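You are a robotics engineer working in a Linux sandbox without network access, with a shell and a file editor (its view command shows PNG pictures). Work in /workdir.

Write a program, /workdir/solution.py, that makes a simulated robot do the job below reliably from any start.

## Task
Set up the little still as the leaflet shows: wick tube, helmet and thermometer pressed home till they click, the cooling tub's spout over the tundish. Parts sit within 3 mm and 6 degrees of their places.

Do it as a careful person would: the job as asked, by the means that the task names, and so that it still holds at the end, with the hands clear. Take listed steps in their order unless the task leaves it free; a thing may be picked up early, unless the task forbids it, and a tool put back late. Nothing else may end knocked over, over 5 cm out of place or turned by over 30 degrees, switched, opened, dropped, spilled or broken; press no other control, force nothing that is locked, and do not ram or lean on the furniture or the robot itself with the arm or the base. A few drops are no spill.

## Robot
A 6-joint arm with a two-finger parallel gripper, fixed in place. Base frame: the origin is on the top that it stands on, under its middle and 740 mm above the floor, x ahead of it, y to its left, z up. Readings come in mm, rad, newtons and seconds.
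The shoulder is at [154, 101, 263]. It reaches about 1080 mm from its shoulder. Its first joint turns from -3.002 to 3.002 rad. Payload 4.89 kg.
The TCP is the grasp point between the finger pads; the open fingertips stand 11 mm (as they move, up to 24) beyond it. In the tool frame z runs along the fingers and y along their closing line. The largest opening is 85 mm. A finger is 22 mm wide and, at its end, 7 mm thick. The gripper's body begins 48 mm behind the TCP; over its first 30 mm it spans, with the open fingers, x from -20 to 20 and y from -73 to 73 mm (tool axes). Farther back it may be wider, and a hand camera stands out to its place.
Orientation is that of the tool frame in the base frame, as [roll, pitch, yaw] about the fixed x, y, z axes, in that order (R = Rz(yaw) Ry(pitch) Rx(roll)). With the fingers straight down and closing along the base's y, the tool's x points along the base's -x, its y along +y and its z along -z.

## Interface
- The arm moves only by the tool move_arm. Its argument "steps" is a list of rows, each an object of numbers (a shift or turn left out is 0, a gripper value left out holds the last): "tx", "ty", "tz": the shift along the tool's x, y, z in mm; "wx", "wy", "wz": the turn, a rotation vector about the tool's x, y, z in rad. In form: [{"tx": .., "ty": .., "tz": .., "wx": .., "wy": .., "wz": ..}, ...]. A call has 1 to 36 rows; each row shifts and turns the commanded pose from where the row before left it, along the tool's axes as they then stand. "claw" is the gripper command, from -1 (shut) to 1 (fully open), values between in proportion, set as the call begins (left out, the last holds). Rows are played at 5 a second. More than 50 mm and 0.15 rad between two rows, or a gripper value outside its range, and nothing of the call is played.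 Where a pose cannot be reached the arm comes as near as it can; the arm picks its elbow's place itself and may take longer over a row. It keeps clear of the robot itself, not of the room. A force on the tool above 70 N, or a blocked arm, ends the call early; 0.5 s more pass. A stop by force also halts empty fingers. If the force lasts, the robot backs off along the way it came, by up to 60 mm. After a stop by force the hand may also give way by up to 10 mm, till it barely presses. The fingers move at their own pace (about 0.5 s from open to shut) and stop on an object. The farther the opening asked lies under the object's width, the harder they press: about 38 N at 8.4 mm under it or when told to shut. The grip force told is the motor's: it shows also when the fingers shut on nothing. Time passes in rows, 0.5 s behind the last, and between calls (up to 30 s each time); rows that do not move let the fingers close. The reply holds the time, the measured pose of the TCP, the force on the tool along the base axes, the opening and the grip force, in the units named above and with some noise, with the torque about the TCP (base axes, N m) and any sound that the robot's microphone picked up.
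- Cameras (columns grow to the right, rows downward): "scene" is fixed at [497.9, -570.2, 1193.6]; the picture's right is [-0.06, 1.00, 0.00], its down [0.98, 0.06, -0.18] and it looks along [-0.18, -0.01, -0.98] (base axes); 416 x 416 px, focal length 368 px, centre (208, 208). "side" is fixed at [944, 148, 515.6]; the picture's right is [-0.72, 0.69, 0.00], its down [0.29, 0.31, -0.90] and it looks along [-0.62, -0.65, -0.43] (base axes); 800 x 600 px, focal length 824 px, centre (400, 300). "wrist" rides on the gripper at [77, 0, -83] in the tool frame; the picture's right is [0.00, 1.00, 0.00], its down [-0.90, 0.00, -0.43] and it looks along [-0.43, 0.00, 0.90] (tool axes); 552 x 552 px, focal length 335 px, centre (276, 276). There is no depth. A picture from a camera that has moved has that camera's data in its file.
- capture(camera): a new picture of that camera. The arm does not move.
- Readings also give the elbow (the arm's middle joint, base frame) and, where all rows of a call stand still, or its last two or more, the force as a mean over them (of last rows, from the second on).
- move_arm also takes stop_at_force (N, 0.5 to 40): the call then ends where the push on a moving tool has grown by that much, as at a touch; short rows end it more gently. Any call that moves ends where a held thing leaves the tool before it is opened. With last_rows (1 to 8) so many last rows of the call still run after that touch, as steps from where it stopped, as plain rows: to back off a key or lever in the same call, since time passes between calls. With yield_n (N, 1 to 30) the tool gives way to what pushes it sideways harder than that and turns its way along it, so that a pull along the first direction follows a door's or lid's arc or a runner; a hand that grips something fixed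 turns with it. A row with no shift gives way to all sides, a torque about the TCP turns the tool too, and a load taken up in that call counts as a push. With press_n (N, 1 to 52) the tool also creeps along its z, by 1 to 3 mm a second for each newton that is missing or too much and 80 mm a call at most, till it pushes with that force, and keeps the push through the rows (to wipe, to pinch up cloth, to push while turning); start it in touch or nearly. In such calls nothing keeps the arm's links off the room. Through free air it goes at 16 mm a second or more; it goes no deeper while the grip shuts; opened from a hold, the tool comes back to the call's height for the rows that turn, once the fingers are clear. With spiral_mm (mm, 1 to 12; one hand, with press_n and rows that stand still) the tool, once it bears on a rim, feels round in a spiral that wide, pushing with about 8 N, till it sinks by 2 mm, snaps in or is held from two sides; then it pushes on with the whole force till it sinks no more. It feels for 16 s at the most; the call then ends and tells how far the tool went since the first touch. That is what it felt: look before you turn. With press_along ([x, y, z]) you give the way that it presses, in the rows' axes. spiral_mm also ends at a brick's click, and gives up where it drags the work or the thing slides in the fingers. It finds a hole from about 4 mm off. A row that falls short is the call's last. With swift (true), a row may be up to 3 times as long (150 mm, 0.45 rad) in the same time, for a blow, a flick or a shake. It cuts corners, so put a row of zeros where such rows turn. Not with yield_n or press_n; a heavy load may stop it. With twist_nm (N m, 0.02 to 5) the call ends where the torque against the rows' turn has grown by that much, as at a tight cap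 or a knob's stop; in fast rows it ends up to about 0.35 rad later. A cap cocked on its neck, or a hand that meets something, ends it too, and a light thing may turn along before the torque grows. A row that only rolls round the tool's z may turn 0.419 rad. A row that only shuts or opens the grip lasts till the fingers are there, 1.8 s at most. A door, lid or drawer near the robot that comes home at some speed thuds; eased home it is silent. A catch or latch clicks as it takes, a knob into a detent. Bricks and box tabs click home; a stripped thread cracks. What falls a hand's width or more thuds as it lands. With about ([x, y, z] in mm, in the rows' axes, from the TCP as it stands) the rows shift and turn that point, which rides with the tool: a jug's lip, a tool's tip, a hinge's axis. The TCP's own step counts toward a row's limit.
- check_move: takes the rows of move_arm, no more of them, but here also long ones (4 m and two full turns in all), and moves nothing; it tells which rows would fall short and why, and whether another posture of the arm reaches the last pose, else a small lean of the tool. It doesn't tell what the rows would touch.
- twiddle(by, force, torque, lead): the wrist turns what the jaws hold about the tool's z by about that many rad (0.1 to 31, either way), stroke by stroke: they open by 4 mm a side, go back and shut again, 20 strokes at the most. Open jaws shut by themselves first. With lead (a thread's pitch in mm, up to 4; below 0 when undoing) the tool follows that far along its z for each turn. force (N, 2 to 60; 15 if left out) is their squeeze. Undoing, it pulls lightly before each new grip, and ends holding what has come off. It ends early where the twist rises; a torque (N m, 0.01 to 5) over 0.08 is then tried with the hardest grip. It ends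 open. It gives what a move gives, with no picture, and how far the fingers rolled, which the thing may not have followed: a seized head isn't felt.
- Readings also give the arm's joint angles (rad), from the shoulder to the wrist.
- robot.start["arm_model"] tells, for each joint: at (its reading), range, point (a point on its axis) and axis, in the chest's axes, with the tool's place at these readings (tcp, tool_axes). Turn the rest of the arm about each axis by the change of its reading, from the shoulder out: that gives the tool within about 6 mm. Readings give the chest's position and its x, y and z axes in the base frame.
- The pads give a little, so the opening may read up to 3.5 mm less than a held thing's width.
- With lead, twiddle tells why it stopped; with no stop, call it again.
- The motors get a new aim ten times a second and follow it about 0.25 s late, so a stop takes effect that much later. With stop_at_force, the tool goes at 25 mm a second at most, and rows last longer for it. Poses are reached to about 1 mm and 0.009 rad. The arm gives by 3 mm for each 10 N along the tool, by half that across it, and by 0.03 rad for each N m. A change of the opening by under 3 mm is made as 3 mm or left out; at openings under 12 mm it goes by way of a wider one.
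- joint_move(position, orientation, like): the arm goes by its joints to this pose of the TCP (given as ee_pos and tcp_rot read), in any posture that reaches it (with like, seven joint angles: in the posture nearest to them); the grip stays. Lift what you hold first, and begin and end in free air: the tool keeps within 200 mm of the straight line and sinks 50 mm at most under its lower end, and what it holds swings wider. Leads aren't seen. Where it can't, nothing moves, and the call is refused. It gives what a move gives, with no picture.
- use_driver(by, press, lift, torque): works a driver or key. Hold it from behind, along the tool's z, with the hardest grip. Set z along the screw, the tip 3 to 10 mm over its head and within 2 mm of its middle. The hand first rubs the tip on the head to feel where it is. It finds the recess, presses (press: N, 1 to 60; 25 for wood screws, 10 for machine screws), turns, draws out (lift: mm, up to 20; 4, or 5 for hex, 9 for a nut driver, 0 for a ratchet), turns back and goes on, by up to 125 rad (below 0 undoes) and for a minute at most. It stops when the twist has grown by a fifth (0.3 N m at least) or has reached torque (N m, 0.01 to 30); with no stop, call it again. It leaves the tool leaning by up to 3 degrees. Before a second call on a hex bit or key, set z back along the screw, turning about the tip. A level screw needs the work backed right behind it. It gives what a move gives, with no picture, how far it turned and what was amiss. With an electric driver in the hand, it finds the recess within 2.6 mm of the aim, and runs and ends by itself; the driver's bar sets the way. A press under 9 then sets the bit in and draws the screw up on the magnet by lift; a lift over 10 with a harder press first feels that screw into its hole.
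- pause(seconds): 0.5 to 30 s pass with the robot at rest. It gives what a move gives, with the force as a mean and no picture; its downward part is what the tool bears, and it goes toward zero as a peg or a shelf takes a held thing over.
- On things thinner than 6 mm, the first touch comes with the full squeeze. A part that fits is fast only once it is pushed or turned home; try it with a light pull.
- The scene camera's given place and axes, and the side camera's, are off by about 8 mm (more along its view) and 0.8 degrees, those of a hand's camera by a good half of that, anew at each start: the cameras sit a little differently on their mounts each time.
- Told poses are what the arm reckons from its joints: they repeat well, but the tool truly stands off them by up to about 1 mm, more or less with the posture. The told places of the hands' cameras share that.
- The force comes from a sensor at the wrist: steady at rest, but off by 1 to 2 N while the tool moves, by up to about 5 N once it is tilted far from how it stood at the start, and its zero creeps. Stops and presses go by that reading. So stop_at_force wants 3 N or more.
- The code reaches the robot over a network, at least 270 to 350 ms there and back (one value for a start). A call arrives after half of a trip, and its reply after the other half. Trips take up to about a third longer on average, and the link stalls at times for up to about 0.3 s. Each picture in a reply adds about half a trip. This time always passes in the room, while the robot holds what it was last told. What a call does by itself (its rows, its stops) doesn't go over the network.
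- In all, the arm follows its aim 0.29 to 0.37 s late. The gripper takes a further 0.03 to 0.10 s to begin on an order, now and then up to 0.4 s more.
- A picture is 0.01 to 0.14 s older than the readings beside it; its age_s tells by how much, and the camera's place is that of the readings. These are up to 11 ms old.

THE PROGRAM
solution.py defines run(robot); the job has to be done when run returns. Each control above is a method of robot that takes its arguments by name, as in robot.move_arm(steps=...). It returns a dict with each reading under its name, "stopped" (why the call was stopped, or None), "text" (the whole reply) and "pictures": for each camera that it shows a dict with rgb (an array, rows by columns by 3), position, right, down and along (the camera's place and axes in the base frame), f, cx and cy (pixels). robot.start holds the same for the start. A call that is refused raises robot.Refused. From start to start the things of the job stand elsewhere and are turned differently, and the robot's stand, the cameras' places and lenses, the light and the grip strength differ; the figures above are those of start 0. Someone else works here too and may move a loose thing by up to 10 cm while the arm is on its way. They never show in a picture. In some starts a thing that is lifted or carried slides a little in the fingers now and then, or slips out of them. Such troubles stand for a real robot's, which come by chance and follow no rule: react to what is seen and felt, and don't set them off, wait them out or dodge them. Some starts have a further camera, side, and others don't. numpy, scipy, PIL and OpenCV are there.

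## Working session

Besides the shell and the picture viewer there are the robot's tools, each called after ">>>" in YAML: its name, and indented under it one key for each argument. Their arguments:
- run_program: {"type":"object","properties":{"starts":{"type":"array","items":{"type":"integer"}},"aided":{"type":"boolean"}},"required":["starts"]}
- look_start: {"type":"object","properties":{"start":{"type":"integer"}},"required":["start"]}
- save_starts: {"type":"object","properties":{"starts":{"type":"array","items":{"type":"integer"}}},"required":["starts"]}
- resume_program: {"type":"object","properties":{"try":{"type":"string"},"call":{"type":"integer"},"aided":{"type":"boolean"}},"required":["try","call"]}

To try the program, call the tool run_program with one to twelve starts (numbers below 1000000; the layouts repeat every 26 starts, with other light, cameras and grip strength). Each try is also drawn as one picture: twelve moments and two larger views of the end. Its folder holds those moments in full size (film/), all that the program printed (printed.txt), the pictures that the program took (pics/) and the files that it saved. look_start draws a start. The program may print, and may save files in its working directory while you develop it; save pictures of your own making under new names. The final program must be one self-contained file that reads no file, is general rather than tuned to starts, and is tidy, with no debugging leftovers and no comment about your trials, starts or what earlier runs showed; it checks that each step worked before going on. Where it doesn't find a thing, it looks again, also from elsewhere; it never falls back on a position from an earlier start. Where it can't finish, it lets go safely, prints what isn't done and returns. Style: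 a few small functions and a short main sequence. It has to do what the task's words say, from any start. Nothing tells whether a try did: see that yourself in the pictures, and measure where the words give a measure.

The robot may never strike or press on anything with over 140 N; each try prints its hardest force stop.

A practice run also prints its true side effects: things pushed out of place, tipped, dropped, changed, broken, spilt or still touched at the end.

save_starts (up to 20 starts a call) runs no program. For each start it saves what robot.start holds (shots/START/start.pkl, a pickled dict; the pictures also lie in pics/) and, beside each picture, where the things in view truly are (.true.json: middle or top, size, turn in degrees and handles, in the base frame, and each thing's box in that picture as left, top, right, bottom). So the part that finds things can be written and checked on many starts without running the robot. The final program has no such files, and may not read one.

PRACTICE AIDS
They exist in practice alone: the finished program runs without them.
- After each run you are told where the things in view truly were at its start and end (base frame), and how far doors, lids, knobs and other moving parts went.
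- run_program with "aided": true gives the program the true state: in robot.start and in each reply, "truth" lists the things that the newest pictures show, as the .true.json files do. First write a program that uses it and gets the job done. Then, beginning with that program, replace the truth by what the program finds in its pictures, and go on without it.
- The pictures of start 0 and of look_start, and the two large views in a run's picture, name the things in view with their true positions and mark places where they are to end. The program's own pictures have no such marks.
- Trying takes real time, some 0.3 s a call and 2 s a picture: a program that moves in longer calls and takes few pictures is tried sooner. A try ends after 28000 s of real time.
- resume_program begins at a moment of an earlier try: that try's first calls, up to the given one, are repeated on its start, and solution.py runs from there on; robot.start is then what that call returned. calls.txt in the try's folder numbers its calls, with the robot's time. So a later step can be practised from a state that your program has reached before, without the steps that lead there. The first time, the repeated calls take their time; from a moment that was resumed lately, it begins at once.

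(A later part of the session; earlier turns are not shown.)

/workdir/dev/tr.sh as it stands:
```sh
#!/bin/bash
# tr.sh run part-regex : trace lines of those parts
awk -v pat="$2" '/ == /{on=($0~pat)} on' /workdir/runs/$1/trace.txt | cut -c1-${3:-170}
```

```bash
cd /workdir; dev/tr.sh 034_start178 'trivet' 200 | grep -v "identify\|jogged" | head -75
```

```text
#113 == trivet 286.7 try 0 err [-0.3  0.5  0. ] tilt 0.0/0 yaw 0.3
#113   plan_move cost 0.7 w 14.5 lift 14 lean 0/0 at [ 255.2 -865.7   80.3]
#117   locate 0.51 moved [0.7 0.4 0. ] err [0.3 0.9 0. ] tilt 0.0/0 yaw 0.1
#123   locate 0.36 moved [0. 0. 0.] err [0.3 0.9 0. ] tilt 0.0/0 yaw 0.1
#129   locate 0.41 moved [-0.   0.4  0. ] err [0.3 1.4 0. ] tilt 0.0/0 yaw -0.2
#130   take width 12.8 F [ 0.1 -0.2 -2.5]
#137    MOVE trivet:follow<settle<travel<put<move_home [] wrist_force: [0.0, 0.8, 3.3] | gripper_width: 14.1 | stops so far: 1, the hardest at 76 N | stopped in row 2: the force on the tool passed its
#137   put TROUBLE the arm was stopped: stopped in row 2: the force on the tool passed its limit at 76 N (the readings are from after the stop); the commanded pose is now the measured one
#137 PRINT trivet: the arm was stopped: stopped in row 2: the force on the tool passed its limit at 76 N (the readings are from after the stop); the commanded pose is now the measured one
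#140   set_down TROUBLE the arm has fallen short
#143   let_go 
#145    TRUTH MOVED trivet [255.0, -909.0, 35.0] [240.0, -874.0, 36.0] 69
#145    TRUTH MOVED boiler [240.0, -738.0, 36.0] [240.0, -719.0, 36.0] 0
#149   lose_moved LOST ['trivet']
#149   find_nearby trivet err [-0.4  1.3  0.7] tilt 68.8/69
#149   recheck 
#159   study trivet err [-0.5  1.5  0.4] tilt 68.2/69
#159 == trivet 389.7 try 1 err [-0.5  1.5  0.4] tilt 68.2/69
#159   plan_move None 23s
#159   plan_regrip cost 11.4 lean 22/21 to [ 270.4 -870.9   81.3] tilt 69
#167   locate 0.59 moved [-0.3 -1.1  0. ] err [-0.7  0.4  0.4] tilt 68.2/69
#173   locate 0.50 moved [0.4 0.8 0.3] err [-0.7  1.1  0.2] tilt 68.9/69
#179   locate 0.49 moved [0.5 0.2 0. ] err [-0.3  1.3  0.2] tilt 68.9/69
#180   take width 9.0 F [-0.3 -1.1 -1.1]
#186   set_down 
#197   study trivet err [-0.7  1.   0.2] tilt 68.3/69
#197 == trivet 501.4 try 2 err [-0.7  1.   0.2] tilt 68.3/69
#197   plan_move cost 8.9 w 14.5 lift 14 lean 26/45 at [ 296.7 -862.8   51.7]
#203   locate 0.61 moved [ 0.  -0.1  0. ] err [-0.7  0.9  0.2] tilt 68.3/69
#205   locate 0.51 moved [ 0.1 -0.1 -0.1] err [-0.7  0.8  0.2] tilt 68.3/69
#209   locate 0.40 moved [-0.5  0.7  0. ] err [ 0.8  0.7 -1.8] tilt 68.3/69
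#210   take width 12.8 F [-0.5 -1.  -1.3]
#216   check_hold 0.10 d [0. 0. 0.] [0. 0. 0.] err [ 0.7 -1.1  2.6] tilt 0.3/1 yaw 4.0
#216   sighted base board [-0.7 -0.4] + [-0.2 -0.2]
#222    MOVE trivet:lower<seat<put<move_home ['press_n'] wrist_force: [1.7, 0.2, 8.4] | gripper_width: 11.5 | stops so far: 1, the hardest at 76 N
#223    MOVE trivet:lower<seat<put<move_home ['press_n', 'spiral_mm'] wrist_force: [0.3, 0.2, 2.9] | gripper_width: 11.2 | the tool went since the first touch: [2.2, 0.0, -7.6] | stops so far: 1, the 
#223   lower False [3.  0.2 3.1] F [0.7 1.  3.1]
#223   seat False [3.  0.2 3.1] F [0.7 1.  3.1]
#226   check_hold 0.05 d [0. 0. 0.] [0. 0. 0.] err [ 0.4 -1.8  4.6] tilt 0.0/1 yaw 5.1
#226   sighted base board [-0.6 -0.6] + [-0.1 -0.2]
#232    MOVE trivet:lower<seat<put<move_home ['press_n'] wrist_force: [-1.1, 0.4, 9.2] | gripper_width: 11.2 | stops so far: 1, the hardest at 76 N
#233    MOVE trivet:lower<seat<put<move_home ['press_n', 'spiral_mm'] wrist_force: [-0.4, -0.8, 0.9] | gripper_width: 11.2 | the tool went since the first touch: [2.4, 1.4, -8.2] | stops so far: 1, th
#233   lower False [2.9 1.2 3.5] F [-0.4 -0.2  1.3]
#233   seat False [2.9 1.2 3.5] F [-0.4 -0.2  1.3]
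#236   check_hold 0.08 d [0. 0. 0.] [0. 0. 0.] err [ 1.1 -1.1  4.3] tilt 0.3/2 yaw 5.0
#236   sighted base board [-0.6 -0.9] + [-0.3 -0.1]
#242    MOVE trivet:lower<seat<put<move_home ['press_n'] wrist_force: [-1.0, 2.0, 11.2] | gripper_width: 11.2 | stops so far: 1, the hardest at 76 N
#243    MOVE trivet:lower<seat<put<move_home ['press_n', 'spiral_mm'] wrist_force: [-0.4, -0.8, 2.0] | gripper_width: 11.2 | the tool went since the first touch: [-3.5, -0.2, -8.6] | stops so far: 1, 
#243   lower False [-3.8 -0.4  3.2] F [-0.1  0.   2.2]
#243   seat False [-3.8 -0.4  3.2] F [-0.1  0.   2.2]
#246   check_hold 0.10 d [0. 0. 0.] [0. 0. 0.] err [ 0.4 -1.1  3.9] tilt 0.3/1 yaw 5.0
#246   sighted base board [-0.4 -0.6] + [-0.2 -0.2]
#252    MOVE trivet:lower<seat<put<move_home ['press_n'] wrist_force: [-0.2, -0.2, 9.2] | gripper_width: 11.2 | stops so far: 1, the hardest at 76 N
#253    MOVE trivet:lower<seat<put<move_home ['press_n', 'spiral_mm'] wrist_force: [1.1, -0.3, 3.5] | gripper_width: 11.5 | the tool went since the first touch: [2.2, 1.3, -8.1] | stops so far: 1, the
#253   lower False [2.3 0.9 3.9] F [1.2 0.1 4.1]
#253   seat False [2.3 0.9 3.9] F [1.2 0.1 4.1]
#254   put TROUBLE it does not go into its seat
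#254 PRINT trivet: it does not go into its seat
#261   set_down 
#261   let_go 
#265    TRUTH MOVED trivet [289.0, -580.0, 74.0] [249.0, -907.0, 36.0] 69
#269   find_nearby trivet err [5.4 1.2 4.1] tilt 68.4/69
#269   recheck 
#280   study trivet err [-0.9  0.7  0.5] tilt 68.4/69
#280 == trivet 705.5 try 3 err [-0.9  0.7  0.5] tilt 68.4/69
#280   plan_move cost 8.0 w 14.5 lift 14 lean 26/45 at [ 293.  -864.7   51.9]
#285   locate 0.50 moved [-0.3  0.5  0. ] err [-1.2  0.7  0.5] tilt 68.4/69
#291   locate 0.43 moved [-0.3 -0.3  0. ] err [-1.4  0.6  0.3] tilt 68.7/69
#297    TRUTH MOVED trivet [249.0, -907.0, 36.0] [247.0, -905.0, 39.0] 69
#297   locate 0.28 moved [-0.7  1.2  0. ] err [-0.1  0.1 -2.7] tilt 68.7/69
#298   take width 12.5 F [ 0.2 -1.3 -0.2]
#300    MOVE trivet:follow<travel<put<move_home [] wrist_force: [-0.3, -1.1, 1.2] | gripper_width: 0.0 | stops so far: 1, the hardest at 76 N | stopped in row 20: the held thing left the tool
#300   put TROUBLE it slipped out of the fingers
#300 PRINT trivet: it slipped out of the fingers
#301    MOVE trivet:jaws<release<let_go ['claw'] wrist_force: [-0.2, -1.3, 1.1] | gripper_width: 25.9 | heard: thud, thud | stops so far: 1, the hardest at 76 N
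```

```bash
cd /workdir && dev/tr.sh 034_start159 'tub ' 200 | grep -v "identify\|misfit\|recheck\|let_go\|PRINT" | head -48;  dev/tr.sh 034_start159 'tub ' 200 | grep -v "identify\|misfit\|recheck\|let_go\|PRINT" | tail -22; dev/tr.sh 034_start166 'helmet' 200 | head -11;  dev/tr.sh 034_start164 'wick' 200 | head -12
```

```text
#404 == tub 926.7 try 0 err [-1.   0.2  0. ] tilt 0.0/0 yaw -0.0
#404   plan_move cost 0.3 w 58 lift 14 lean 0/0 at [ 463.7 -541.7   63.1]
#410   locate 0.65 moved [-0.3 -0.1  0. ] err [-1.4  0.2  0. ] tilt 0.0/0 yaw 0.1
#416   locate 0.58 moved [-0.  -0.3  0. ] err [-1.4 -0.1  0. ] tilt 0.0/0 yaw 0.1
#422   locate 0.55 moved [-0.   0.5  0. ] err [-1.3 -0.7  0. ] tilt 0.0/0 yaw -0.2
#423   take width 58.0 F [ 0.3 -0.8 -1.2]
#425    MOVE tub:follow<travel<put<move_home [] wrist_force: [0.7, -1.2, 0.3] | gripper_width: 0.0 | stopped in row 6: the held thing left the tool
#425   put TROUBLE it slipped out of the fingers
#429    TRUTH MOVED tub [479.0, -532.0, 34.0] [465.0, -643.0, 22.0] 90
#434   jogged 0.58 -> 0.54 tilt 90 -> 90 at [ 463.4 -642.9   21.6]
#434   find_nearby tub err [-1.6  0.1 -0.4] tilt 90.0/90 12s
#434   search tub err [-1.6  0.1 -0.4] tilt 90.0/90 12s
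#447   jogged 0.58 -> 0.52 tilt 90 -> 90 at [ 439.9 -623.8   22.6]
#447   study tub err [-25.1  19.2   0.6] tilt 90.4/90
#447 == tub 1043.3 try 1 err [-25.1  19.2   0.6] tilt 90.4/90
#447   plan_move cost 9.5 w 58 lift 20 lean 46/45 at [ 468.3 -612.7   35. ]
#452   locate 0.48 moved [-0.2 -0.2  0. ] err [-19.4  14.1  -8. ] tilt 90.4/90
#452   take TROUBLE it has moved
#461   find_nearby tub err [-19.4  14.1  -8. ] tilt 90.4/90
#474   jogged 0.56 -> 0.50 tilt 91 -> 91 at [ 450.  -631.8   45.8]
#474   study tub err [-15.   11.2  23.8] tilt 91.3/90
#474 == tub 1121.3 try 2 err [-15.   11.2  23.8] tilt 91.3/90
#474   plan_move cost 13.1 w 58 lift 17 lean 47/45 at [ 469.4 -613.9   34.9]
#479   locate 0.45 moved [-0.1 -0.2  0. ] err [-22.6  16.2  -5.3] tilt 91.3/90
#479   take TROUBLE it has moved
#488   find_nearby tub err [-22.6  16.2  -5.3] tilt 91.3/90
#502   jogged 0.54 -> 0.48 tilt 92 -> 92 at [ 451.1 -632.7   46.6]
#502   study tub err [-13.9  10.3  24.6] tilt 92.1/90
#502 == tub 1203.3 try 3 err [-13.9  10.3  24.6] tilt 92.1/90
#502   plan_move cost 12.5 w 58 lift 17 lean 32/60 at [ 466.9 -614.3   36.7]
#509   locate 0.39 moved [-0.4  0.1  0. ] err [-5.   1.2 -4.5] tilt 92.1/90
#509   take TROUBLE it has moved
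#516   find_nearby tub err [-5.   1.2 -4.5] tilt 92.1/90
#532   jogged 0.58 -> 0.51 tilt 91 -> 90 at [ 439.6 -623.7   22.8]
#532   study tub err [-25.4  19.3   0.8] tilt 90.1/90
#532 == tub 1293.8 try 4 err [-25.4  19.3   0.8] tilt 90.1/90
#532   plan_move cost 17.9 w 58 lift 20 lean 46/45 at [ 472.  -611.5   38.7]
#539   locate 0.43 moved [0.6 0.5 0. ] err [-25.5  20.2  11.3] tilt 90.1/90
#539   take TROUBLE it has moved
#549   find_nearby tub err [-25.5  20.2  11.3] tilt 90.1/90
#563   jogged 0.56 -> 0.50 tilt 90 -> 92 at [ 445.2 -627.9   43.9]
#563   study tub err [-19.8  15.1  21.9] tilt 91.5/90
#563 == tub 1388.8 try 5 err [-19.8  15.1  21.9] tilt 91.5/90
#563   plan_move cost 19.9 w 58 lift 17 lean 48/45 at [ 470.  -614.5   35.1]
#568   locate 0.43 moved [ 0.1 -0.2  0. ] err [-23.6  17.   -3.6] tilt 91.5/90
#568   take TROUBLE it has moved
#577   find_nearby tub err [-23.6  17.   -3.6] tilt 91.5/90
#592   jogged 0.56 -> 0.50 tilt 91 -> 90 at [ 464.4 -644.2   25.4]
#702   study tub err [-15.5  11.2  23.7] tilt 90.1/90
#702 == tub 1842.4 try 10 err [-15.5  11.2  23.7] tilt 90.1/90
#702   plan_move cost 26.3 w 58 lift 14 lean 29/75 at [ 462.3 -611.7   41.4] 13s
#709   locate 0.51 moved [ 0.  -0.4  0. ] err [-1.8 -0.5 -0.8] tilt 90.1/90
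#709   take TROUBLE it has moved
#716   find_nearby tub err [-1.8 -0.5 -0.8] tilt 90.1/90
#730   jogged 0.60 -> 0.51 tilt 90 -> 90 at [ 439.4 -623.9   23.2]
#730   study tub err [-25.6  19.1   1.2] tilt 90.2/90
#730 == tub 1938.1 try 11 err [-25.6  19.1   1.2] tilt 90.2/90
#730   plan_move cost 28.3 w 58 lift 20 lean 50/45 at [ 473.9 -613.4   38.1] 12s
#735   locate 0.49 moved [-0.3  0.1  0. ] err [-25.1  18.6  -1. ] tilt 90.2/90
#741   locate 0.50 moved [-0.8 -0.6  0.5] err [-24.7  18.9  -0.9] tilt 90.8/90
#747    TRUTH MOVED tub [464.0, -644.0, 22.0] [460.0, -648.0, 22.0] 91
#747   locate TROUBLE it is not where it was
#748   take width 57.2 F [-1.8 -1.3 -1.7]
#749    MOVE tub:follow<travel<put<move_home [] wrist_force: [-1.8, -1.8, -0.8] | gripper_width: 0.0 | stopped in row 7: the held thing left the tool
#749   put TROUBLE it slipped out of the fingers
#753    TRUTH MOVED tub [460.0, -648.0, 22.0] [468.0, -628.0, 22.0] 90
#758   jogged 0.58 -> 0.58 tilt 90 -> 90 at [ 467.1 -628.2   21.7]
#758   find_nearby tub err [-0.9 -0.2 -0.3] tilt 89.8/90 10s
#758   search tub err [-0.9 -0.2 -0.3] tilt 89.8/90 10s
#765 END 2048.3 420.501739798
#293 == helmet 726.5 try 0 err [-1.1 -0.7  0. ] tilt 0.0/0
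#293   plan_move cost 1.6 w 20 lift 14 lean 15/15 at [ 452.1 -833.9   78.5]
#298   locate 0.78 moved [-0.1 -0.   0. ] err [-1.2 -0.8  0. ] tilt 0.0/0
#304   locate 0.67 moved [ 0.1 -0.   0. ] err [-1.1 -0.8  0. ] tilt 0.0/0
#310   locate 0.59 moved [-0.4  0.4  0. ] err [-0.6 -0.4  0. ] tilt 0.0/0
#311   take width 20.0 F [ 0.1 -1.1 -1.6]
#313    MOVE helmet:follow<travel<put<move_home [] wrist_force: [0.6, -1.1, -0.7] | gripper_width: 0.0 | heard: thud | stopped in row 15: the held thing left the tool
#313   put TROUBLE it slipped out of the fingers
#313 PRINT helmet: it slipped out of the fingers
#314    MOVE helmet:jaws<release<let_go ['claw'] wrist_force: [0.7, -1.1, -0.5] | gripper_width: 32.8 | heard: thud, thud, thud
#315   let_go 
#103 == wick tube 298.5 try 0 err [-1.1 -0.1 -0.5] tilt 0.0/0
#103   plan_move cost 8.4 w 16 lift 14 lean 0/0 at [504.9 -46.1  32.6] 15s
#110   locate 0.45 moved [0.3 0.1 0. ] err [-0.8 -0.  -0.5] tilt 0.0/0
#116   locate 0.58 moved [-0.  -0.1  0. ] err [-0.8 -0.1 -0.5] tilt 0.0/0
#122   locate 0.60 moved [-0.  -0.8  0. ] err [-0.8  0.1 -0.5] tilt 0.0/1
#123   take width 15.9 F [ 0.  -0.2 -1.2]
#125    MOVE wick tube:follow<travel<put<move_home [] wrist_force: [0.4, -0.1, -0.4] | gripper_width: 0.0 | heard: thud | stopped in row 19: the held thing left the tool
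#125   put TROUBLE it slipped out of the fingers
#125 PRINT wick tube: it slipped out of the fingers
#127   let_go 
#129    TRUTH MOVED tube [506.0, -47.0, 10.0] [481.0, -283.0, 13.0] 46
#134   identify found [] missing ['wick tube']
```

```bash
cd /workdir && wc -l src/*
```

```text
   108 src/a_head.py
   139 src/b_model.py
   230 src/c_parts.py
   223 src/d_view.py
   273 src/e_find.py
   114 src/f_arm.py
   318 src/g_plan.py
   179 src/h_move.py
   225 src/i_look.py
   353 src/j_job.py
  2162 total
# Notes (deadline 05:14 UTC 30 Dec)
Leaflet order: 2 burner->ring, 3 wick tube->burner (click), 4 trivet legs->3 sockets, 5 boiler on trivet, 6 sieve in boiler,
7 helmet (click), 8 flask->small ring, tundish->flask, 9 tub on pedestal (spout over tundish), 10 worm in tub, 11 swan neck, 12 thermometer (click)
Tipped at start (start mod 26): tundish 60deg (8); worm 30deg(3), 90 (4,7,8,14,22,24); wick 90 (10); thermometer 48 (4,8), 180 (23); on rack z=8: tundish 16,23; wick 5; thermo 14,19; worm lying 8
Robot stand differs in 19, 21, 33, 35. Far parts (r up to 1044) need outward tilt. UR5e: axis1 at (60,0), z263, 425, 392, d4 134, d5 100, tool 242.
move_arm returns no pictures; capture returns no pose. No torch/gcc. dev/m.py = montage -> view/
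claw is a call argument. Commanded pose persists between calls (after force stop it lies where the tool got). Fingertip beyond TCP: w85:11, 70:16.3, 50:21, 30:23.9, 0:23.9. Table z=0.
Files >40MB get lost on restarts; run pics may vanish too. Truth 'centre' is bbox centre (tub body = centre+17*(-sin yaw,cos yaw); spout along local -y).
Grip widths: burner 44, boiler neck 56, sieve knob 11.7, helmet collar 20, flask 36, tundish 30, worm collar 20.5, thermo 27.5, trivet ring radial 12.8, pipe 8.8
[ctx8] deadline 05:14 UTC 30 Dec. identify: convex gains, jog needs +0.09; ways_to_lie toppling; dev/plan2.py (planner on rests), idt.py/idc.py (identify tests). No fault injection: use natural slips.
Run 018 (spy, aided flag; 8,5,7,11,16,21,24,13): all complete. src snapshot dev/src_018
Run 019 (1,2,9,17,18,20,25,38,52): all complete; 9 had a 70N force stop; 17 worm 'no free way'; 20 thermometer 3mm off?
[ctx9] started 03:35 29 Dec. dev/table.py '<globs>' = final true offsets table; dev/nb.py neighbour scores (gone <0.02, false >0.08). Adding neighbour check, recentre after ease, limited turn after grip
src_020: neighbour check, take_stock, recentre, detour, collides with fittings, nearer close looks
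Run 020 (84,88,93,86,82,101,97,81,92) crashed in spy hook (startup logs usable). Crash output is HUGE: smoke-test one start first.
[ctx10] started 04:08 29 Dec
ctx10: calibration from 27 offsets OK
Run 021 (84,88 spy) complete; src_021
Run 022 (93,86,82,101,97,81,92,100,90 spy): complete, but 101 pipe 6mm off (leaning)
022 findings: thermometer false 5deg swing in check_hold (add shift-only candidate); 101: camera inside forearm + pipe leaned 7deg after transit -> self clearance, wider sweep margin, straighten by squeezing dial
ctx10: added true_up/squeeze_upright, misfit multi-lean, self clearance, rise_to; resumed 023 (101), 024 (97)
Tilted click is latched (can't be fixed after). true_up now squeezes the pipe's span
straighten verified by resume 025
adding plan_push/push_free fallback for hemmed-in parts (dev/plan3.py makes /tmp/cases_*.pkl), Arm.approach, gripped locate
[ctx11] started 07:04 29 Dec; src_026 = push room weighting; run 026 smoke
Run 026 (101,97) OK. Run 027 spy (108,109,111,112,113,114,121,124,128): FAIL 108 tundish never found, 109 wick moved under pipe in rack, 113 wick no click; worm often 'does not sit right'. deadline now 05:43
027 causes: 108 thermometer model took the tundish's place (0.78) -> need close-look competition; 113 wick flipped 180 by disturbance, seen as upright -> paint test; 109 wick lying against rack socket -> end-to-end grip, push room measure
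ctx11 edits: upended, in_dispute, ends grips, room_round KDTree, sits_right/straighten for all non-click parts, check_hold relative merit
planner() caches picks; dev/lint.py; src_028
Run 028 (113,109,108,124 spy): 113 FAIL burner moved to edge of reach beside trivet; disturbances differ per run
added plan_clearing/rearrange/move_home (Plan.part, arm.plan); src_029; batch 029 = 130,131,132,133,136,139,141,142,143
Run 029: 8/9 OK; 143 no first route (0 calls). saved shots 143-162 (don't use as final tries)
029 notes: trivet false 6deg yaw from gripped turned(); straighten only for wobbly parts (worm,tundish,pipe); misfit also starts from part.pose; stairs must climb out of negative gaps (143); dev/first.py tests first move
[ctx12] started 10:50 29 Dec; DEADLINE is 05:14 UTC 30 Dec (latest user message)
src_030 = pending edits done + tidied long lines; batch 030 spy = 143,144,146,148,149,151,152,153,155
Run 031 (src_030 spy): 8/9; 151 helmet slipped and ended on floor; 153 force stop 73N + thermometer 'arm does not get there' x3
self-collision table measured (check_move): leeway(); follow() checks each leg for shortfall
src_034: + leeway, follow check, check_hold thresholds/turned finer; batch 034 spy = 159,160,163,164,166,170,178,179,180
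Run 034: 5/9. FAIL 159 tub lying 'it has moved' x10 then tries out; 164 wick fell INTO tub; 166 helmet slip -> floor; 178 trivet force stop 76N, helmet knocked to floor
```

```bash
cd /workdir && cat src/a_head* src/b_model* src/c_parts*
```

```text
"""Sets up the little still in the leaflet's order.

Every part has a surface model. The wrist camera, calibrated on the base board, fits these
models to edges and colours; grasps and paths are chosen clear of everything that was found.
Lengths are in mm, angles in rad, and poses are 4 x 4 matrices in the robot's base frame.
"""
import copy
import heapq
import itertools
from contextlib import suppress
from dataclasses import dataclass, replace
from functools import cache

import cv2
import numpy as np
from scipy import ndimage
from scipy.optimize import linear_sum_assignment
from scipy.spatial import ConvexHull, KDTree
from scipy.spatial.transform import Rotation

UP = np.array([0.0, 0.0, 1.0])


class Trouble(Exception):
    """A step did not work out."""


# ---------------------------------------------------------------- poses

def frame(at=(0, 0, 0), turn=(0, 0, 0)):
    """The pose at a point, turned by a rotation vector."""
    pose = np.eye(4)
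    pose[:3, :3] = cv2.Rodrigues(np.array(turn, float))[0]
    pose[:3, 3] = at
    return pose


def spin(angle):
    return frame(turn=(0, 0, angle))


def pitch(angle):
    return frame(turn=(0, angle, 0))


def raised(pose, height):
    return frame((0, 0, height)) @ pose


def backed(tool, distance):
    return tool @ frame((0, 0, -distance))


def apply(pose, points):
    return np.asarray(points) @ pose[:3, :3].T + pose[:3, 3]


def inverse(pose):
    return np.linalg.inv(pose)


def unit(vectors):
    return vectors / (np.linalg.norm(vectors, axis=-1, keepdims=True) + 1e-12)


def turn_between(a, b):
    """The rotation vector from pose a to pose b, in a's axes."""
    return cv2.Rodrigues(a[:3, :3].T @ b[:3, :3])[0].ravel()


def apart(a, b):
    """The distance and the angle between two poses."""
    return np.linalg.norm(a[:3, 3] - b[:3, 3]), np.linalg.norm(turn_between(a, b))


def differ(a, b, distance, angle):
    """Whether two poses lie more than a distance or an angle apart."""
    return max(np.divide(apart(a, b), (distance, angle))) > 1


def tilt_of(pose):
    return np.arccos(np.clip(pose[2, 2], -1, 1))


def heading(vector):
    return np.arctan2(vector[1], vector[0])


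def wrap(angle, period=2 * np.pi):
    return (angle + period / 2) % period - period / 2


def all_round(step):
    """Angles round the whole circle, so many degrees apart."""
    return np.radians(np.arange(0, 360, step))


def level_distance(a, b):
    """How far points lie apart, seen from above."""
    return np.linalg.norm(np.subtract(a, b)[..., :2], axis=-1)


def spread(weights, count):
    """Indices of `count` samples, evenly spread by weight."""
    total = np.cumsum(weights)
    return np.searchsorted(total, (np.arange(count) + 0.5) / count * total[-1])


# ---------------------------------------------------------------- surface models

WOOD, BROWN, COPPER, BRASS, PALE, GREEN, BLUE, DARK = range(8)


def resample(path, step):
    """Points along a polyline, its corners kept, and the leg that each gap belongs to."""
    path = np.array(path, float)
    counts = np.ceil(np.linalg.norm(np.diff(path, axis=0), axis=1) / step).astype(int)
    points = [np.linspace(a, b, n, endpoint=False) for a, b, n in zip(path, path[1:], counts)]
    return np.vstack(points + [path[-1:]]), np.repeat(np.arange(len(counts)), counts)


def lathe(profile, paint, at=(0, 0, 0), step=0.8):
    """A (radius, height) profile turned round z; `paint` is one colour, or one for each leg."""
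    points, legs = resample(profile, step)
    angle = np.linspace(0, 2 * np.pi, max(24, int(2 * np.pi * points[:, 0].max() / step)) + 1)
    radius, height = points[:, :1], points[:, 1:]
    grid = np.dstack([radius * np.cos(angle), radius * np.sin(angle), height + 0 * angle])
    return grid + at, np.broadcast_to(paint, len(profile) - 1)[legs]


def tube(path, radius, paint, across=(0, 1, 0)):
    """A round tube along a path that never runs in the direction `across`."""
    points, _ = resample(path, 0.8)
    along = unit(np.gradient(points, axis=0))
    u = unit(np.cross(along, across))
    angle = np.linspace(0, 2 * np.pi, 25)[:, None]
    ring = u[:, None] * np.cos(angle) + np.cross(along, u)[:, None] * np.sin(angle)
    return points[:, None] + radius * ring, np.full(len(points) - 1, paint)


def slab(length, width, height, paint, pose=np.eye(4), bevel=0.1, step=2.0):
    """A box that stands on the xy plane of `pose`."""
    half = np.array([length, width]) / 2
    outline, _ = resample(np.array([(1, 1), (-1, 1), (-1, -1), (1, -1), (1, 1)]) * half, step)
    middle = half.min() - 0.1
    rows, _ = resample([(middle, 0), (0, 0), (0, height - bevel), (bevel, height), (middle, height)], step)
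    grid = np.array([np.c_[outline * (1 - inset / half), np.full(len(outline), z)] for inset, z in rows])
    return apply(pose, grid), np.full(len(rows) - 1, paint)


def facets(grid, paint):
    """The faces of a closed grid, and its edges with the normals on either side."""
    cross = np.cross(grid[:-1, 1:] - grid[1:, :-1], grid[1:, 1:] - grid[:-1, :-1])
    normal = unit(cross)
    paint = np.broadcast_to(paint[:, None], normal.shape[:2])
    centre = (grid[:-1, 1:] + grid[1:, :-1] + grid[1:, 1:] + grid[:-1, :-1]) / 4
    faces = np.dstack([centre, normal, np.linalg.norm(cross, axis=2) / 2, paint])
    rings = np.dstack([grid[1:-1, :-1], grid[1:-1, 1:], normal[:-1], normal[1:], paint[:-1] != paint[1:]])
    ribs = np.dstack([grid[:-1, :-1], grid[1:, :-1], normal, np.roll(normal, 1, axis=1), 0 * paint])
    edges = np.vstack([rings.reshape(-1, 13), ribs.reshape(-1, 13)])
    marked = (np.sum(edges[:, 6:9] * edges[:, 9:12], axis=1) < 1 - 1e-6) | (edges[:, 12] > 0)
    return faces.reshape(-1, 8), edges[marked].astype(np.float32)


class Shape:
    """A rigid surface: tells its distance, its outline and colours as seen from a point, and what it hides."""

    def __init__(self, *pieces):
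        faces, edges = (np.vstack(group) for group in zip(*(facets(*piece) for piece in pieces)))
        self.read_faces(faces)
        self.read_edges(edges)
        self.lugs = self.portion(lambda points: self.distance(apply(spin(2.6), points)) > 1.5)
        self.round = not len(self.lugs.faces)

    def read_faces(self, faces):
        points = faces[:, :3]
        self.middle, self.half = (points.max(0) + points.min(0)) / 2, np.ptp(points, axis=0) / 2
        self.centroid = np.average(points, axis=0, weights=faces[:, 6])
        self.reach = np.linalg.norm(points - self.middle, axis=1).max()
        self.hull = points[ConvexHull(points).vertices]
        self.spacing = 2 + self.reach / 30
        spaced = np.unique((points // self.spacing) @ (1e6, 1e3, 1), return_index=True)[1]
        self.cloud, self.cloud_paints = points[spaced], faces[spaced, 7].astype(int)
        shuffled = faces[np.random.default_rng(0).permutation(len(faces))]
        paints = shuffled[:, 7].astype(int)
        self.faces = shuffled[spread(shuffled[:, 6] / np.sqrt(np.bincount(paints, shuffled[:, 6])[paints]), 400)]
        self.grain = max(1.0, self.reach / 75)
        self.low = points.min(0) - 8 * self.grain
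        cells = np.rint((points - self.low) / self.grain).astype(int)
        self.solid = np.zeros(cells.max(0) + 9, bool)
        self.solid[tuple(cells.T)] = True
        self.field = ndimage.distance_transform_edt(~self.solid, self.grain).astype(np.float32)

    def read_edges(self, edges):
        self.at = (edges[:, :3] + edges[:, 3:6]) / 2
        self.run = edges[:, 3:6] - edges[:, :3]
        self.sides = np.stack([edges[:, 6:9], edges[:, 9:12]])
        self.planes = np.sum(self.sides * self.at, axis=2)
        self.crease = (np.sum(self.sides[0] * self.sides[1], axis=1) < 0.85) | (edges[:, 12] > 0)

    def portion(self, wanted):
        """The same solid, with only the outline and the faces at the wanted points."""
        part, keep = copy.copy(self), wanted(self.at)
        part.at, part.run, part.crease = self.at[keep], self.run[keep], self.crease[keep]
        part.sides, part.planes = self.sides[:, keep], self.planes[:, keep]
        part.faces = self.faces[wanted(self.faces[:, :3])]
        return part

    def distance(self, points):
        """How far points lie from the surface. This and the next methods work in the shape's own frame."""
        cells = (points - self.low) / self.grain
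        inside = np.clip(cells, 0, np.subtract(self.solid.shape, 1))
        beyond = np.linalg.norm(cells - inside, axis=1) * self.grain
        return np.hypot(ndimage.map_coordinates(self.field, inside.T, order=1), beyond)

    def hides(self, points, eye):
        """Which points lie behind the surface."""
        rays = eye - points + 1e-6
        walls = (self.middle + np.outer((-1, 1), self.half + self.grain)[:, None] - points) / rays
        first, last = walls.min(axis=0).max(axis=1, initial=0), walls.max(axis=0).min(axis=1, initial=1)
        hidden = first < last
        if hidden.any():
            starts = (points + first[:, None] * rays - self.low)[hidden] / self.grain + 0.5
            runs = ((last - first)[:, None] * rays)[hidden] / self.grain
            shares = np.linspace(0, 1, int(np.abs(runs).max() / 0.6) + 2, dtype=np.float32)[1:, None, None]
            cells = (starts.T.astype(np.float32) + shares * runs.T.astype(np.float32)).astype(np.int32)
            hidden[hidden] = self.solid[cells[:, 0], cells[:, 1], cells[:, 2]].any(axis=0)
        return hidden

    def outline(self, eye, count):
        """Points and directions along the rims and limbs that show."""
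        front = self.sides @ eye.astype(np.float32) > self.planes
        drawn = np.flatnonzero((front[0] != front[1]) | (self.crease & front[0]))
        drawn = drawn[spread(np.linalg.norm(self.run[drawn], axis=1), count)] if len(drawn) else drawn
        lifted = self.at[drawn] + 1.5 * self.grain * unit(self.sides[0, drawn] + self.sides[1, drawn])
        drawn = drawn[~self.hides(lifted, eye)]
        return self.at[drawn], unit(self.run[drawn])

    def patches(self, eye, up, count):
        """Points and paints on the faces that show, but for pale walls: they mirror the table."""
        faces = self.faces[:count]
        facing = np.sum(faces[:, 3:6] * unit(eye - faces[:, :3]), axis=1)
        faces = faces[(facing > 0.3) & ((faces[:, 7] != PALE) | (faces[:, 3:6] @ up > 0.3))]
        faces = faces[~self.hides(faces[:, :3] + 1.5 * self.grain * faces[:, 3:6], eye)]
        return faces[:, :3], faces[:, 7].astype(int)


# ---------------------------------------------------------------- the still's parts

ROUND = 24
BURNER_RING, PEDESTAL, FLASK_RING = (-72.5, 12.8, 0), (87.5, 12.8, 0), (87.5, -47.2, 0)


def ring(inner, outer, low, high, paint, at=(0, 0, 0), chamfer=1.0):
    profile = [(outer, low), (outer, high), (inner + chamfer, high), (inner, high - chamfer), (inner, low)]
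    return lathe(profile, paint, at)


def threefold(radius):
    return [(radius * np.cos(a), radius * np.sin(a), 0) for a in np.radians((90, 210, 330))]


def board_shape():
    screws = [lathe([(4.1, 16), (4.1, 17.7), (0, 17.7)], PALE, (x, y, 0))
              for x in (-125.6, 125.6) for y in (-65.5, 65.5)]
    sockets = [ring(3.8, 7.9, 16, 25, BRASS, np.add(at, BURNER_RING)) for at in threefold(46)]
    pedestal = lathe([(20.8, 16), (12.7, 28), (12.7, 88.4), (33.6, 88.4), (33.6, 99), (31.1, 99), (29.6, 97.5),
                      (29.6, 92.3), (0, 92.3)], [BROWN] * 2 + [BRASS] * 6, PEDESTAL)
    return Shape(slab(274.5, 153.6, 16.2, BROWN, bevel=1.2), pedestal, *screws, *sockets,
                 ring(23.1, 27, 16, 22, BRASS, BURNER_RING), ring(19.4, 23.1, 16, 22, BRASS, FLASK_RING))


def rack_shape():
    sockets = [ring(outer - 4.5, outer, 8, top, WOOD, (x, -59.8, 0))
               for x, outer, top in ((-4, 7.2, 19), (51, 8.9, 13), (101, 8.4, 19), (169, 8.2, 18.5))]
    return Shape(slab(219, 105, 8, WOOD, frame((86, -32, 0)), 0.5, 1.5), *sockets,
                 ring(5, 9.7, 8, 58, WOOD), ring(5, 9.7, 8, 27.5, WOOD, (160, 0, 0)))


def leaflet_shape():
    sheet = frame((0, -96.5, 0), (1.083, 0, 0)) @ frame((0, 151, -3))
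    plan = slab(110, 66, 1, COPPER, sheet @ frame((141, -101.5, 3)), step=3)
    prop = slab(390, 256, 3, PALE, frame((0, 68, 127), (1.77, 0, 0)), step=3)
    return Shape(slab(420, 302, 3, PALE, sheet, step=3), slab(420, 193, 2, PALE, step=3), plan, prop)


def stand_shape():
    """The robot's own plate, foot and mast."""
    return Shape(slab(280, 359, 38, DARK, frame((13, -39, 66)), step=5),
                 lathe([(135, 0), (135, 66)], DARK, step=5),
                 lathe([(85, 100), (85, 340), (0, 340)], DARK, (60, 0, 0), step=5),
                 lathe([(27, 100), (27, 800), (0, 800)], DARK, (-85, -180, 0), step=5))


def wall_shape():
    return Shape(slab(2000, 20, 700, PALE, step=12))


def burner_shape():
    return Shape(lathe([(0, 0), (21, 0), (22, 1), (22, 20), (9.6, 26.5), (9.6, 31), (5.5, 31), (4.5, 29.6),
                        (4.5, 24), (0, 24)], PALE))


def wick_shape():
    return Shape(lathe([(0, 0), (3, 0), (4, 1), (4, 5.4), (8, 5.4), (8, 14.8), (2.8, 14.8), (2.8, 19), (0, 19)],
                       [BRASS] * 6 + [PALE] * 2, step=0.5))


def trivet_shape():
    legs = [lathe([(0, 0), (2, 0), (3, 1), (3, 62)], DARK, at) for at in threefold(46)]
    return Shape(lathe([(37, 62), (50, 62), (50, 70), (39, 70), (37, 68), (37, 62)], DARK), *legs)


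def boiler_shape():
    return Shape(lathe([(0, 0), (34, 0), (36, 2), (36, 6), (45.5, 6), (49, 16), (49, 24.4), (49.6, 25), (49, 25.6),
                        (48.5, 36), (42, 48), (28, 57), (28, 72), (24.5, 72), (23, 70.5), (23, 54), (20, 54),
                        (20, 40), (0, 20)], COPPER))


def sieve_shape():
    return Shape(lathe([(0, 0), (22, 0), (22, 3), (2.9, 3), (2.9, 20.4), (6, 20.4), (6, 31), (0, 31)], PALE))


def helmet_shape():
    return Shape(lathe([(0, 0), (21, 0), (22.4, 1.5), (22.4, 8), (25, 8), (28.5, 16), (29.6, 24), (27.5, 34),
                        (21.8, 44.2), (10.1, 52.5), (10.1, 70), (8, 70), (5, 66.8), (5, 52), (0, 52)],
                       [COPPER] * 9 + [BRASS] * 5))


def flask_shape():
    return Shape(lathe([(0, 0), (17.8, 0), (18, 1.5), (18, 26), (9, 36.3), (9, 44), (4.8, 44), (4.8, 30),
                        (0, 30)], GREEN))


def tundish_shape():
    return Shape(lathe([(0, 0), (2.7, 0), (3.7, 1.5), (3.7, 12.8), (15.2, 22.6), (15.2, 31.1), (13.3, 31.1),
                        (13.3, 23.5), (1.7, 12.3), (0, 12.3)], [PALE] * 5 + [BLUE] + [PALE] * 3, step=0.6))


def tub_shape():
    body = lathe([(0, 0), (28, 0), (29, 1), (29, 68), (26.9, 68), (26.9, 6), (26.3, 4.3), (25, 3.3), (23, 3), (0, 3)],
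                 [PALE] * 4 + [BLUE] * 5)
    spout = tube([(29, 0, 16.2), (54.6, 0, 14.8), (58.4, 0, 13.3), (59.8, 0, 10), (59.8, 0, 5.2)], 3, BRASS)
    return Shape(body, spout, ring(3.5, 8.5, 3, 10.5, BRASS, chamfer=2.4))


def worm_shape():
    turns = np.linspace(0, 4, 49)
    helix = np.c_[18.1 * np.cos(2 * np.pi * turns), 18.1 * np.sin(2 * np.pi * turns), 13.6 + 9.9 * turns]
    collar = lathe([(0, 58), (3, 58), (3, 63.3), (10.1, 63.3), (10.1, 84), (8, 84), (5, 80.8), (5, 66), (0, 66)],
                   [COPPER] * 2 + [BRASS] * 6)
    return Shape(collar, tube([(0, 0, 10.8), *helix, (0, 0, 58.5)], 2.8, COPPER, UP),
                 lathe([(0, 0), (2, 0), (3, 1), (3, 12), (0, 13)], COPPER))


def pipe_shape():
    head = lathe([(0, 0), (3.5, 0), (4.3, 1), (4.3, 32.5), (7.5, 32.5), (7.5, 57.5), (4, 57.5), (2.5, 55.8),
                  (2.5, 46.5), (0, 46.5)], [COPPER] * 3 + [BRASS] * 6)
    bend = [(6, 0, 38.8), (60, 0, 42.7), (150.8, 0, 22.7), (156.5, 0, 18.5), (160, 0, 10.8), (160, 0, -31.5)]
    return Shape(head, tube(bend, 4.35, COPPER))


def thermometer_shape():
    return Shape(lathe([(0, 0), (1.4, 0), (2, 0.8), (2, 11), (14, 14), (14, 24), (0, 24)], PALE, step=0.6))


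@dataclass(eq=False)
class Thing:
    """Something on the table; for a part, also how it is held and where it belongs."""
    name: str
    shape: Shape
    grips: list = ()            # (pose whose y is the closing line, width, drawback)
    base: "Thing" = None        # what it is put on
    seat: tuple = (0, 0, 0)     # where its foot belongs, in the base's frame
    entry: float = 0.0          # how deep it sinks into its seat
    slack: float = 3.0          # if it first bears higher over its seat than this, it is on a rim
    fold: int = ROUND           # in how many turns about its axis it fits
    facing: float = 0.0         # its turn on its base
    bridges_to: "Thing" = None  # what takes its other end
    clicks: bool = False
    wobbly: bool = False        # whether it can lean in its seat
    top: float = 0.0            # the height of its flat top, if parts may lie on it
    holder: bool = False        # whether loose parts may stand in its sockets
    printed: bool = False       # whether it shows pictures in every paint
    pose: np.ndarray = None
    lost_at: np.ndarray = None  # where it was last, while its pose is not known
    seated: bool = False
    tries: int = 0

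    @property
    def middle(self):
        return apply(self.pose, self.shape.middle)

    @property
    def foot(self):
        """The spot on the table under its middle."""
        return self.middle * (1, 1, 0)

    @property
    def crown(self):
        """The top of its axis, in its own frame."""
        return UP * (self.shape.middle[2] + self.shape.half[2])

    @property
    def due(self):
        """Whether all that it is to rest on is in place."""
        return all(host.seated for host in (self.base, self.bridges_to) if host)

    @property
    def home(self):
        """The pose in which it belongs."""
        at = apply(self.base.pose, self.seat)
        toward = self.bridges_to.home[:3, 3] - at if self.bridges_to else self.base.pose[:3, 0]
        return frame(at) @ spin(heading(toward) + self.facing)

    @property
    def home_middle(self):
        return apply(self.home, self.shape.middle)

    def lose(self):
        self.lost_at, self.pose = self.middle, None

    def likenesses(self, pose):
        """The poses that are as good as this one."""
        return np.array([pose @ spin(2 * np.pi * k / self.fold) for k in range(self.fold)])

    def nearest(self, pose, wanted):
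        """Of the poses that are as good as this one, the one nearest to the wanted one."""
        turn = heading((inverse(pose) @ wanted)[:3, 0])
        return pose @ spin(turn if self.fold == ROUND else turn - wrap(turn, 2 * np.pi / self.fold))


def waist(height, width, drawback=0.0, turn=0.0):
    """A grip across a part's axis."""
    return frame((0, 0, height), (0, 0, turn)), width, drawback


def ends(length, drawback=6.0):
    """A grip along a part's axis."""
    return frame((0, 0, length / 2), (np.pi / 2, 0, 0)), length, drawback


def ring_grips():
    """Grips on the trivet's ring: across it, or from over and under it between the legs."""
    across = [(spin(turn) @ frame((0, 42.8, 66)) @ spin(flip), 14.5, 0)
              for turn in all_round(15)[:8] for flip in (0, np.pi)]
    flat = [(spin(turn) @ frame((0, 43.5, 66), (flip, 0, 0)), 8, 4)
            for turn in np.radians((30, 60, 90)) for flip in (-np.pi / 2, np.pi / 2)]
    return across + flat


def bend_grips():
    """Grips along the swan neck's tube."""
    places = ((62, 42.2, 0, 0), (44, 41.5, -0.07, 0.3), (80, 38.3, 0.217, 0.5), (120, 29.5, 0.217, 3))
    return [(frame((x, 0, z), (0, slope, 0)) @ spin(flip) @ frame(turn=(roll, 0, 0)) @ pitch(np.pi / 2), 8.8, drawback)
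            for x, z, slope, drawback in places for flip in (0, np.pi) for roll in all_round(90 if slope else 180)]


def still_parts(board):
    """The parts in the leaflet's order."""
    spout_in_sight = [waist(54, 58, 1.5 + 1.5 * np.cos(turn), turn) for turn in all_round(15)]
    burner = Thing("burner", burner_shape(), [waist(14, 44), ends(31)], board, (*BURNER_RING[:2], 16), 6)
    wick = Thing("wick tube", wick_shape(), [waist(9.8, 16), ends(19)], burner, (0, 0, 26), 5, clicks=True)
    trivet = Thing("trivet", trivet_shape(), ring_grips(), board, (*BURNER_RING[:2], 16), 9, fold=3)
    boiler = Thing("boiler", boiler_shape(), [waist(66, 56), waist(3, 72, 12)], trivet, (0, 0, 64), 6)
    sieve = Thing("sieve", sieve_shape(), [waist(26, 12), waist(1.5, 44, 8)], boiler, (0, 0, 54), 18)
    helmet = Thing("helmet", helmet_shape(), [waist(62, 20), waist(24, 59, 2)], boiler, (0, 0, 62), 23, 6, clicks=True)
    flask = Thing("flask", flask_shape(), [waist(19, 36), ends(44)], board, (*FLASK_RING[:2], 16), 6)
    tundish = Thing("tundish", tundish_shape(), [waist(26, 30)], flask, (0, 0, 30), 14, wobbly=True)
    tub = Thing("tub", tub_shape(), spout_in_sight, board, (*PEDESTAL[:2], 92), 7, fold=1, facing=-np.pi / 2)
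    worm = Thing("worm", worm_shape(), [waist(75, 20.4), waist(33, 42, 2)], tub, (0, 0, 4), 65, wobbly=True)
    pipe = Thing("swan neck", pipe_shape(), bend_grips(), helmet, (0, 0, 51.5), 18, 6,
                 fold=1, bridges_to=worm, wobbly=True)
    thermometer = Thing("thermometer", thermometer_shape(), [waist(19, 28)], pipe, (0, 0, 46.5), 11, 9.5, clicks=True)
    return [burner, wick, trivet, boiler, sieve, helmet, flask, tundish, tub, worm, pipe, thermometer]
```

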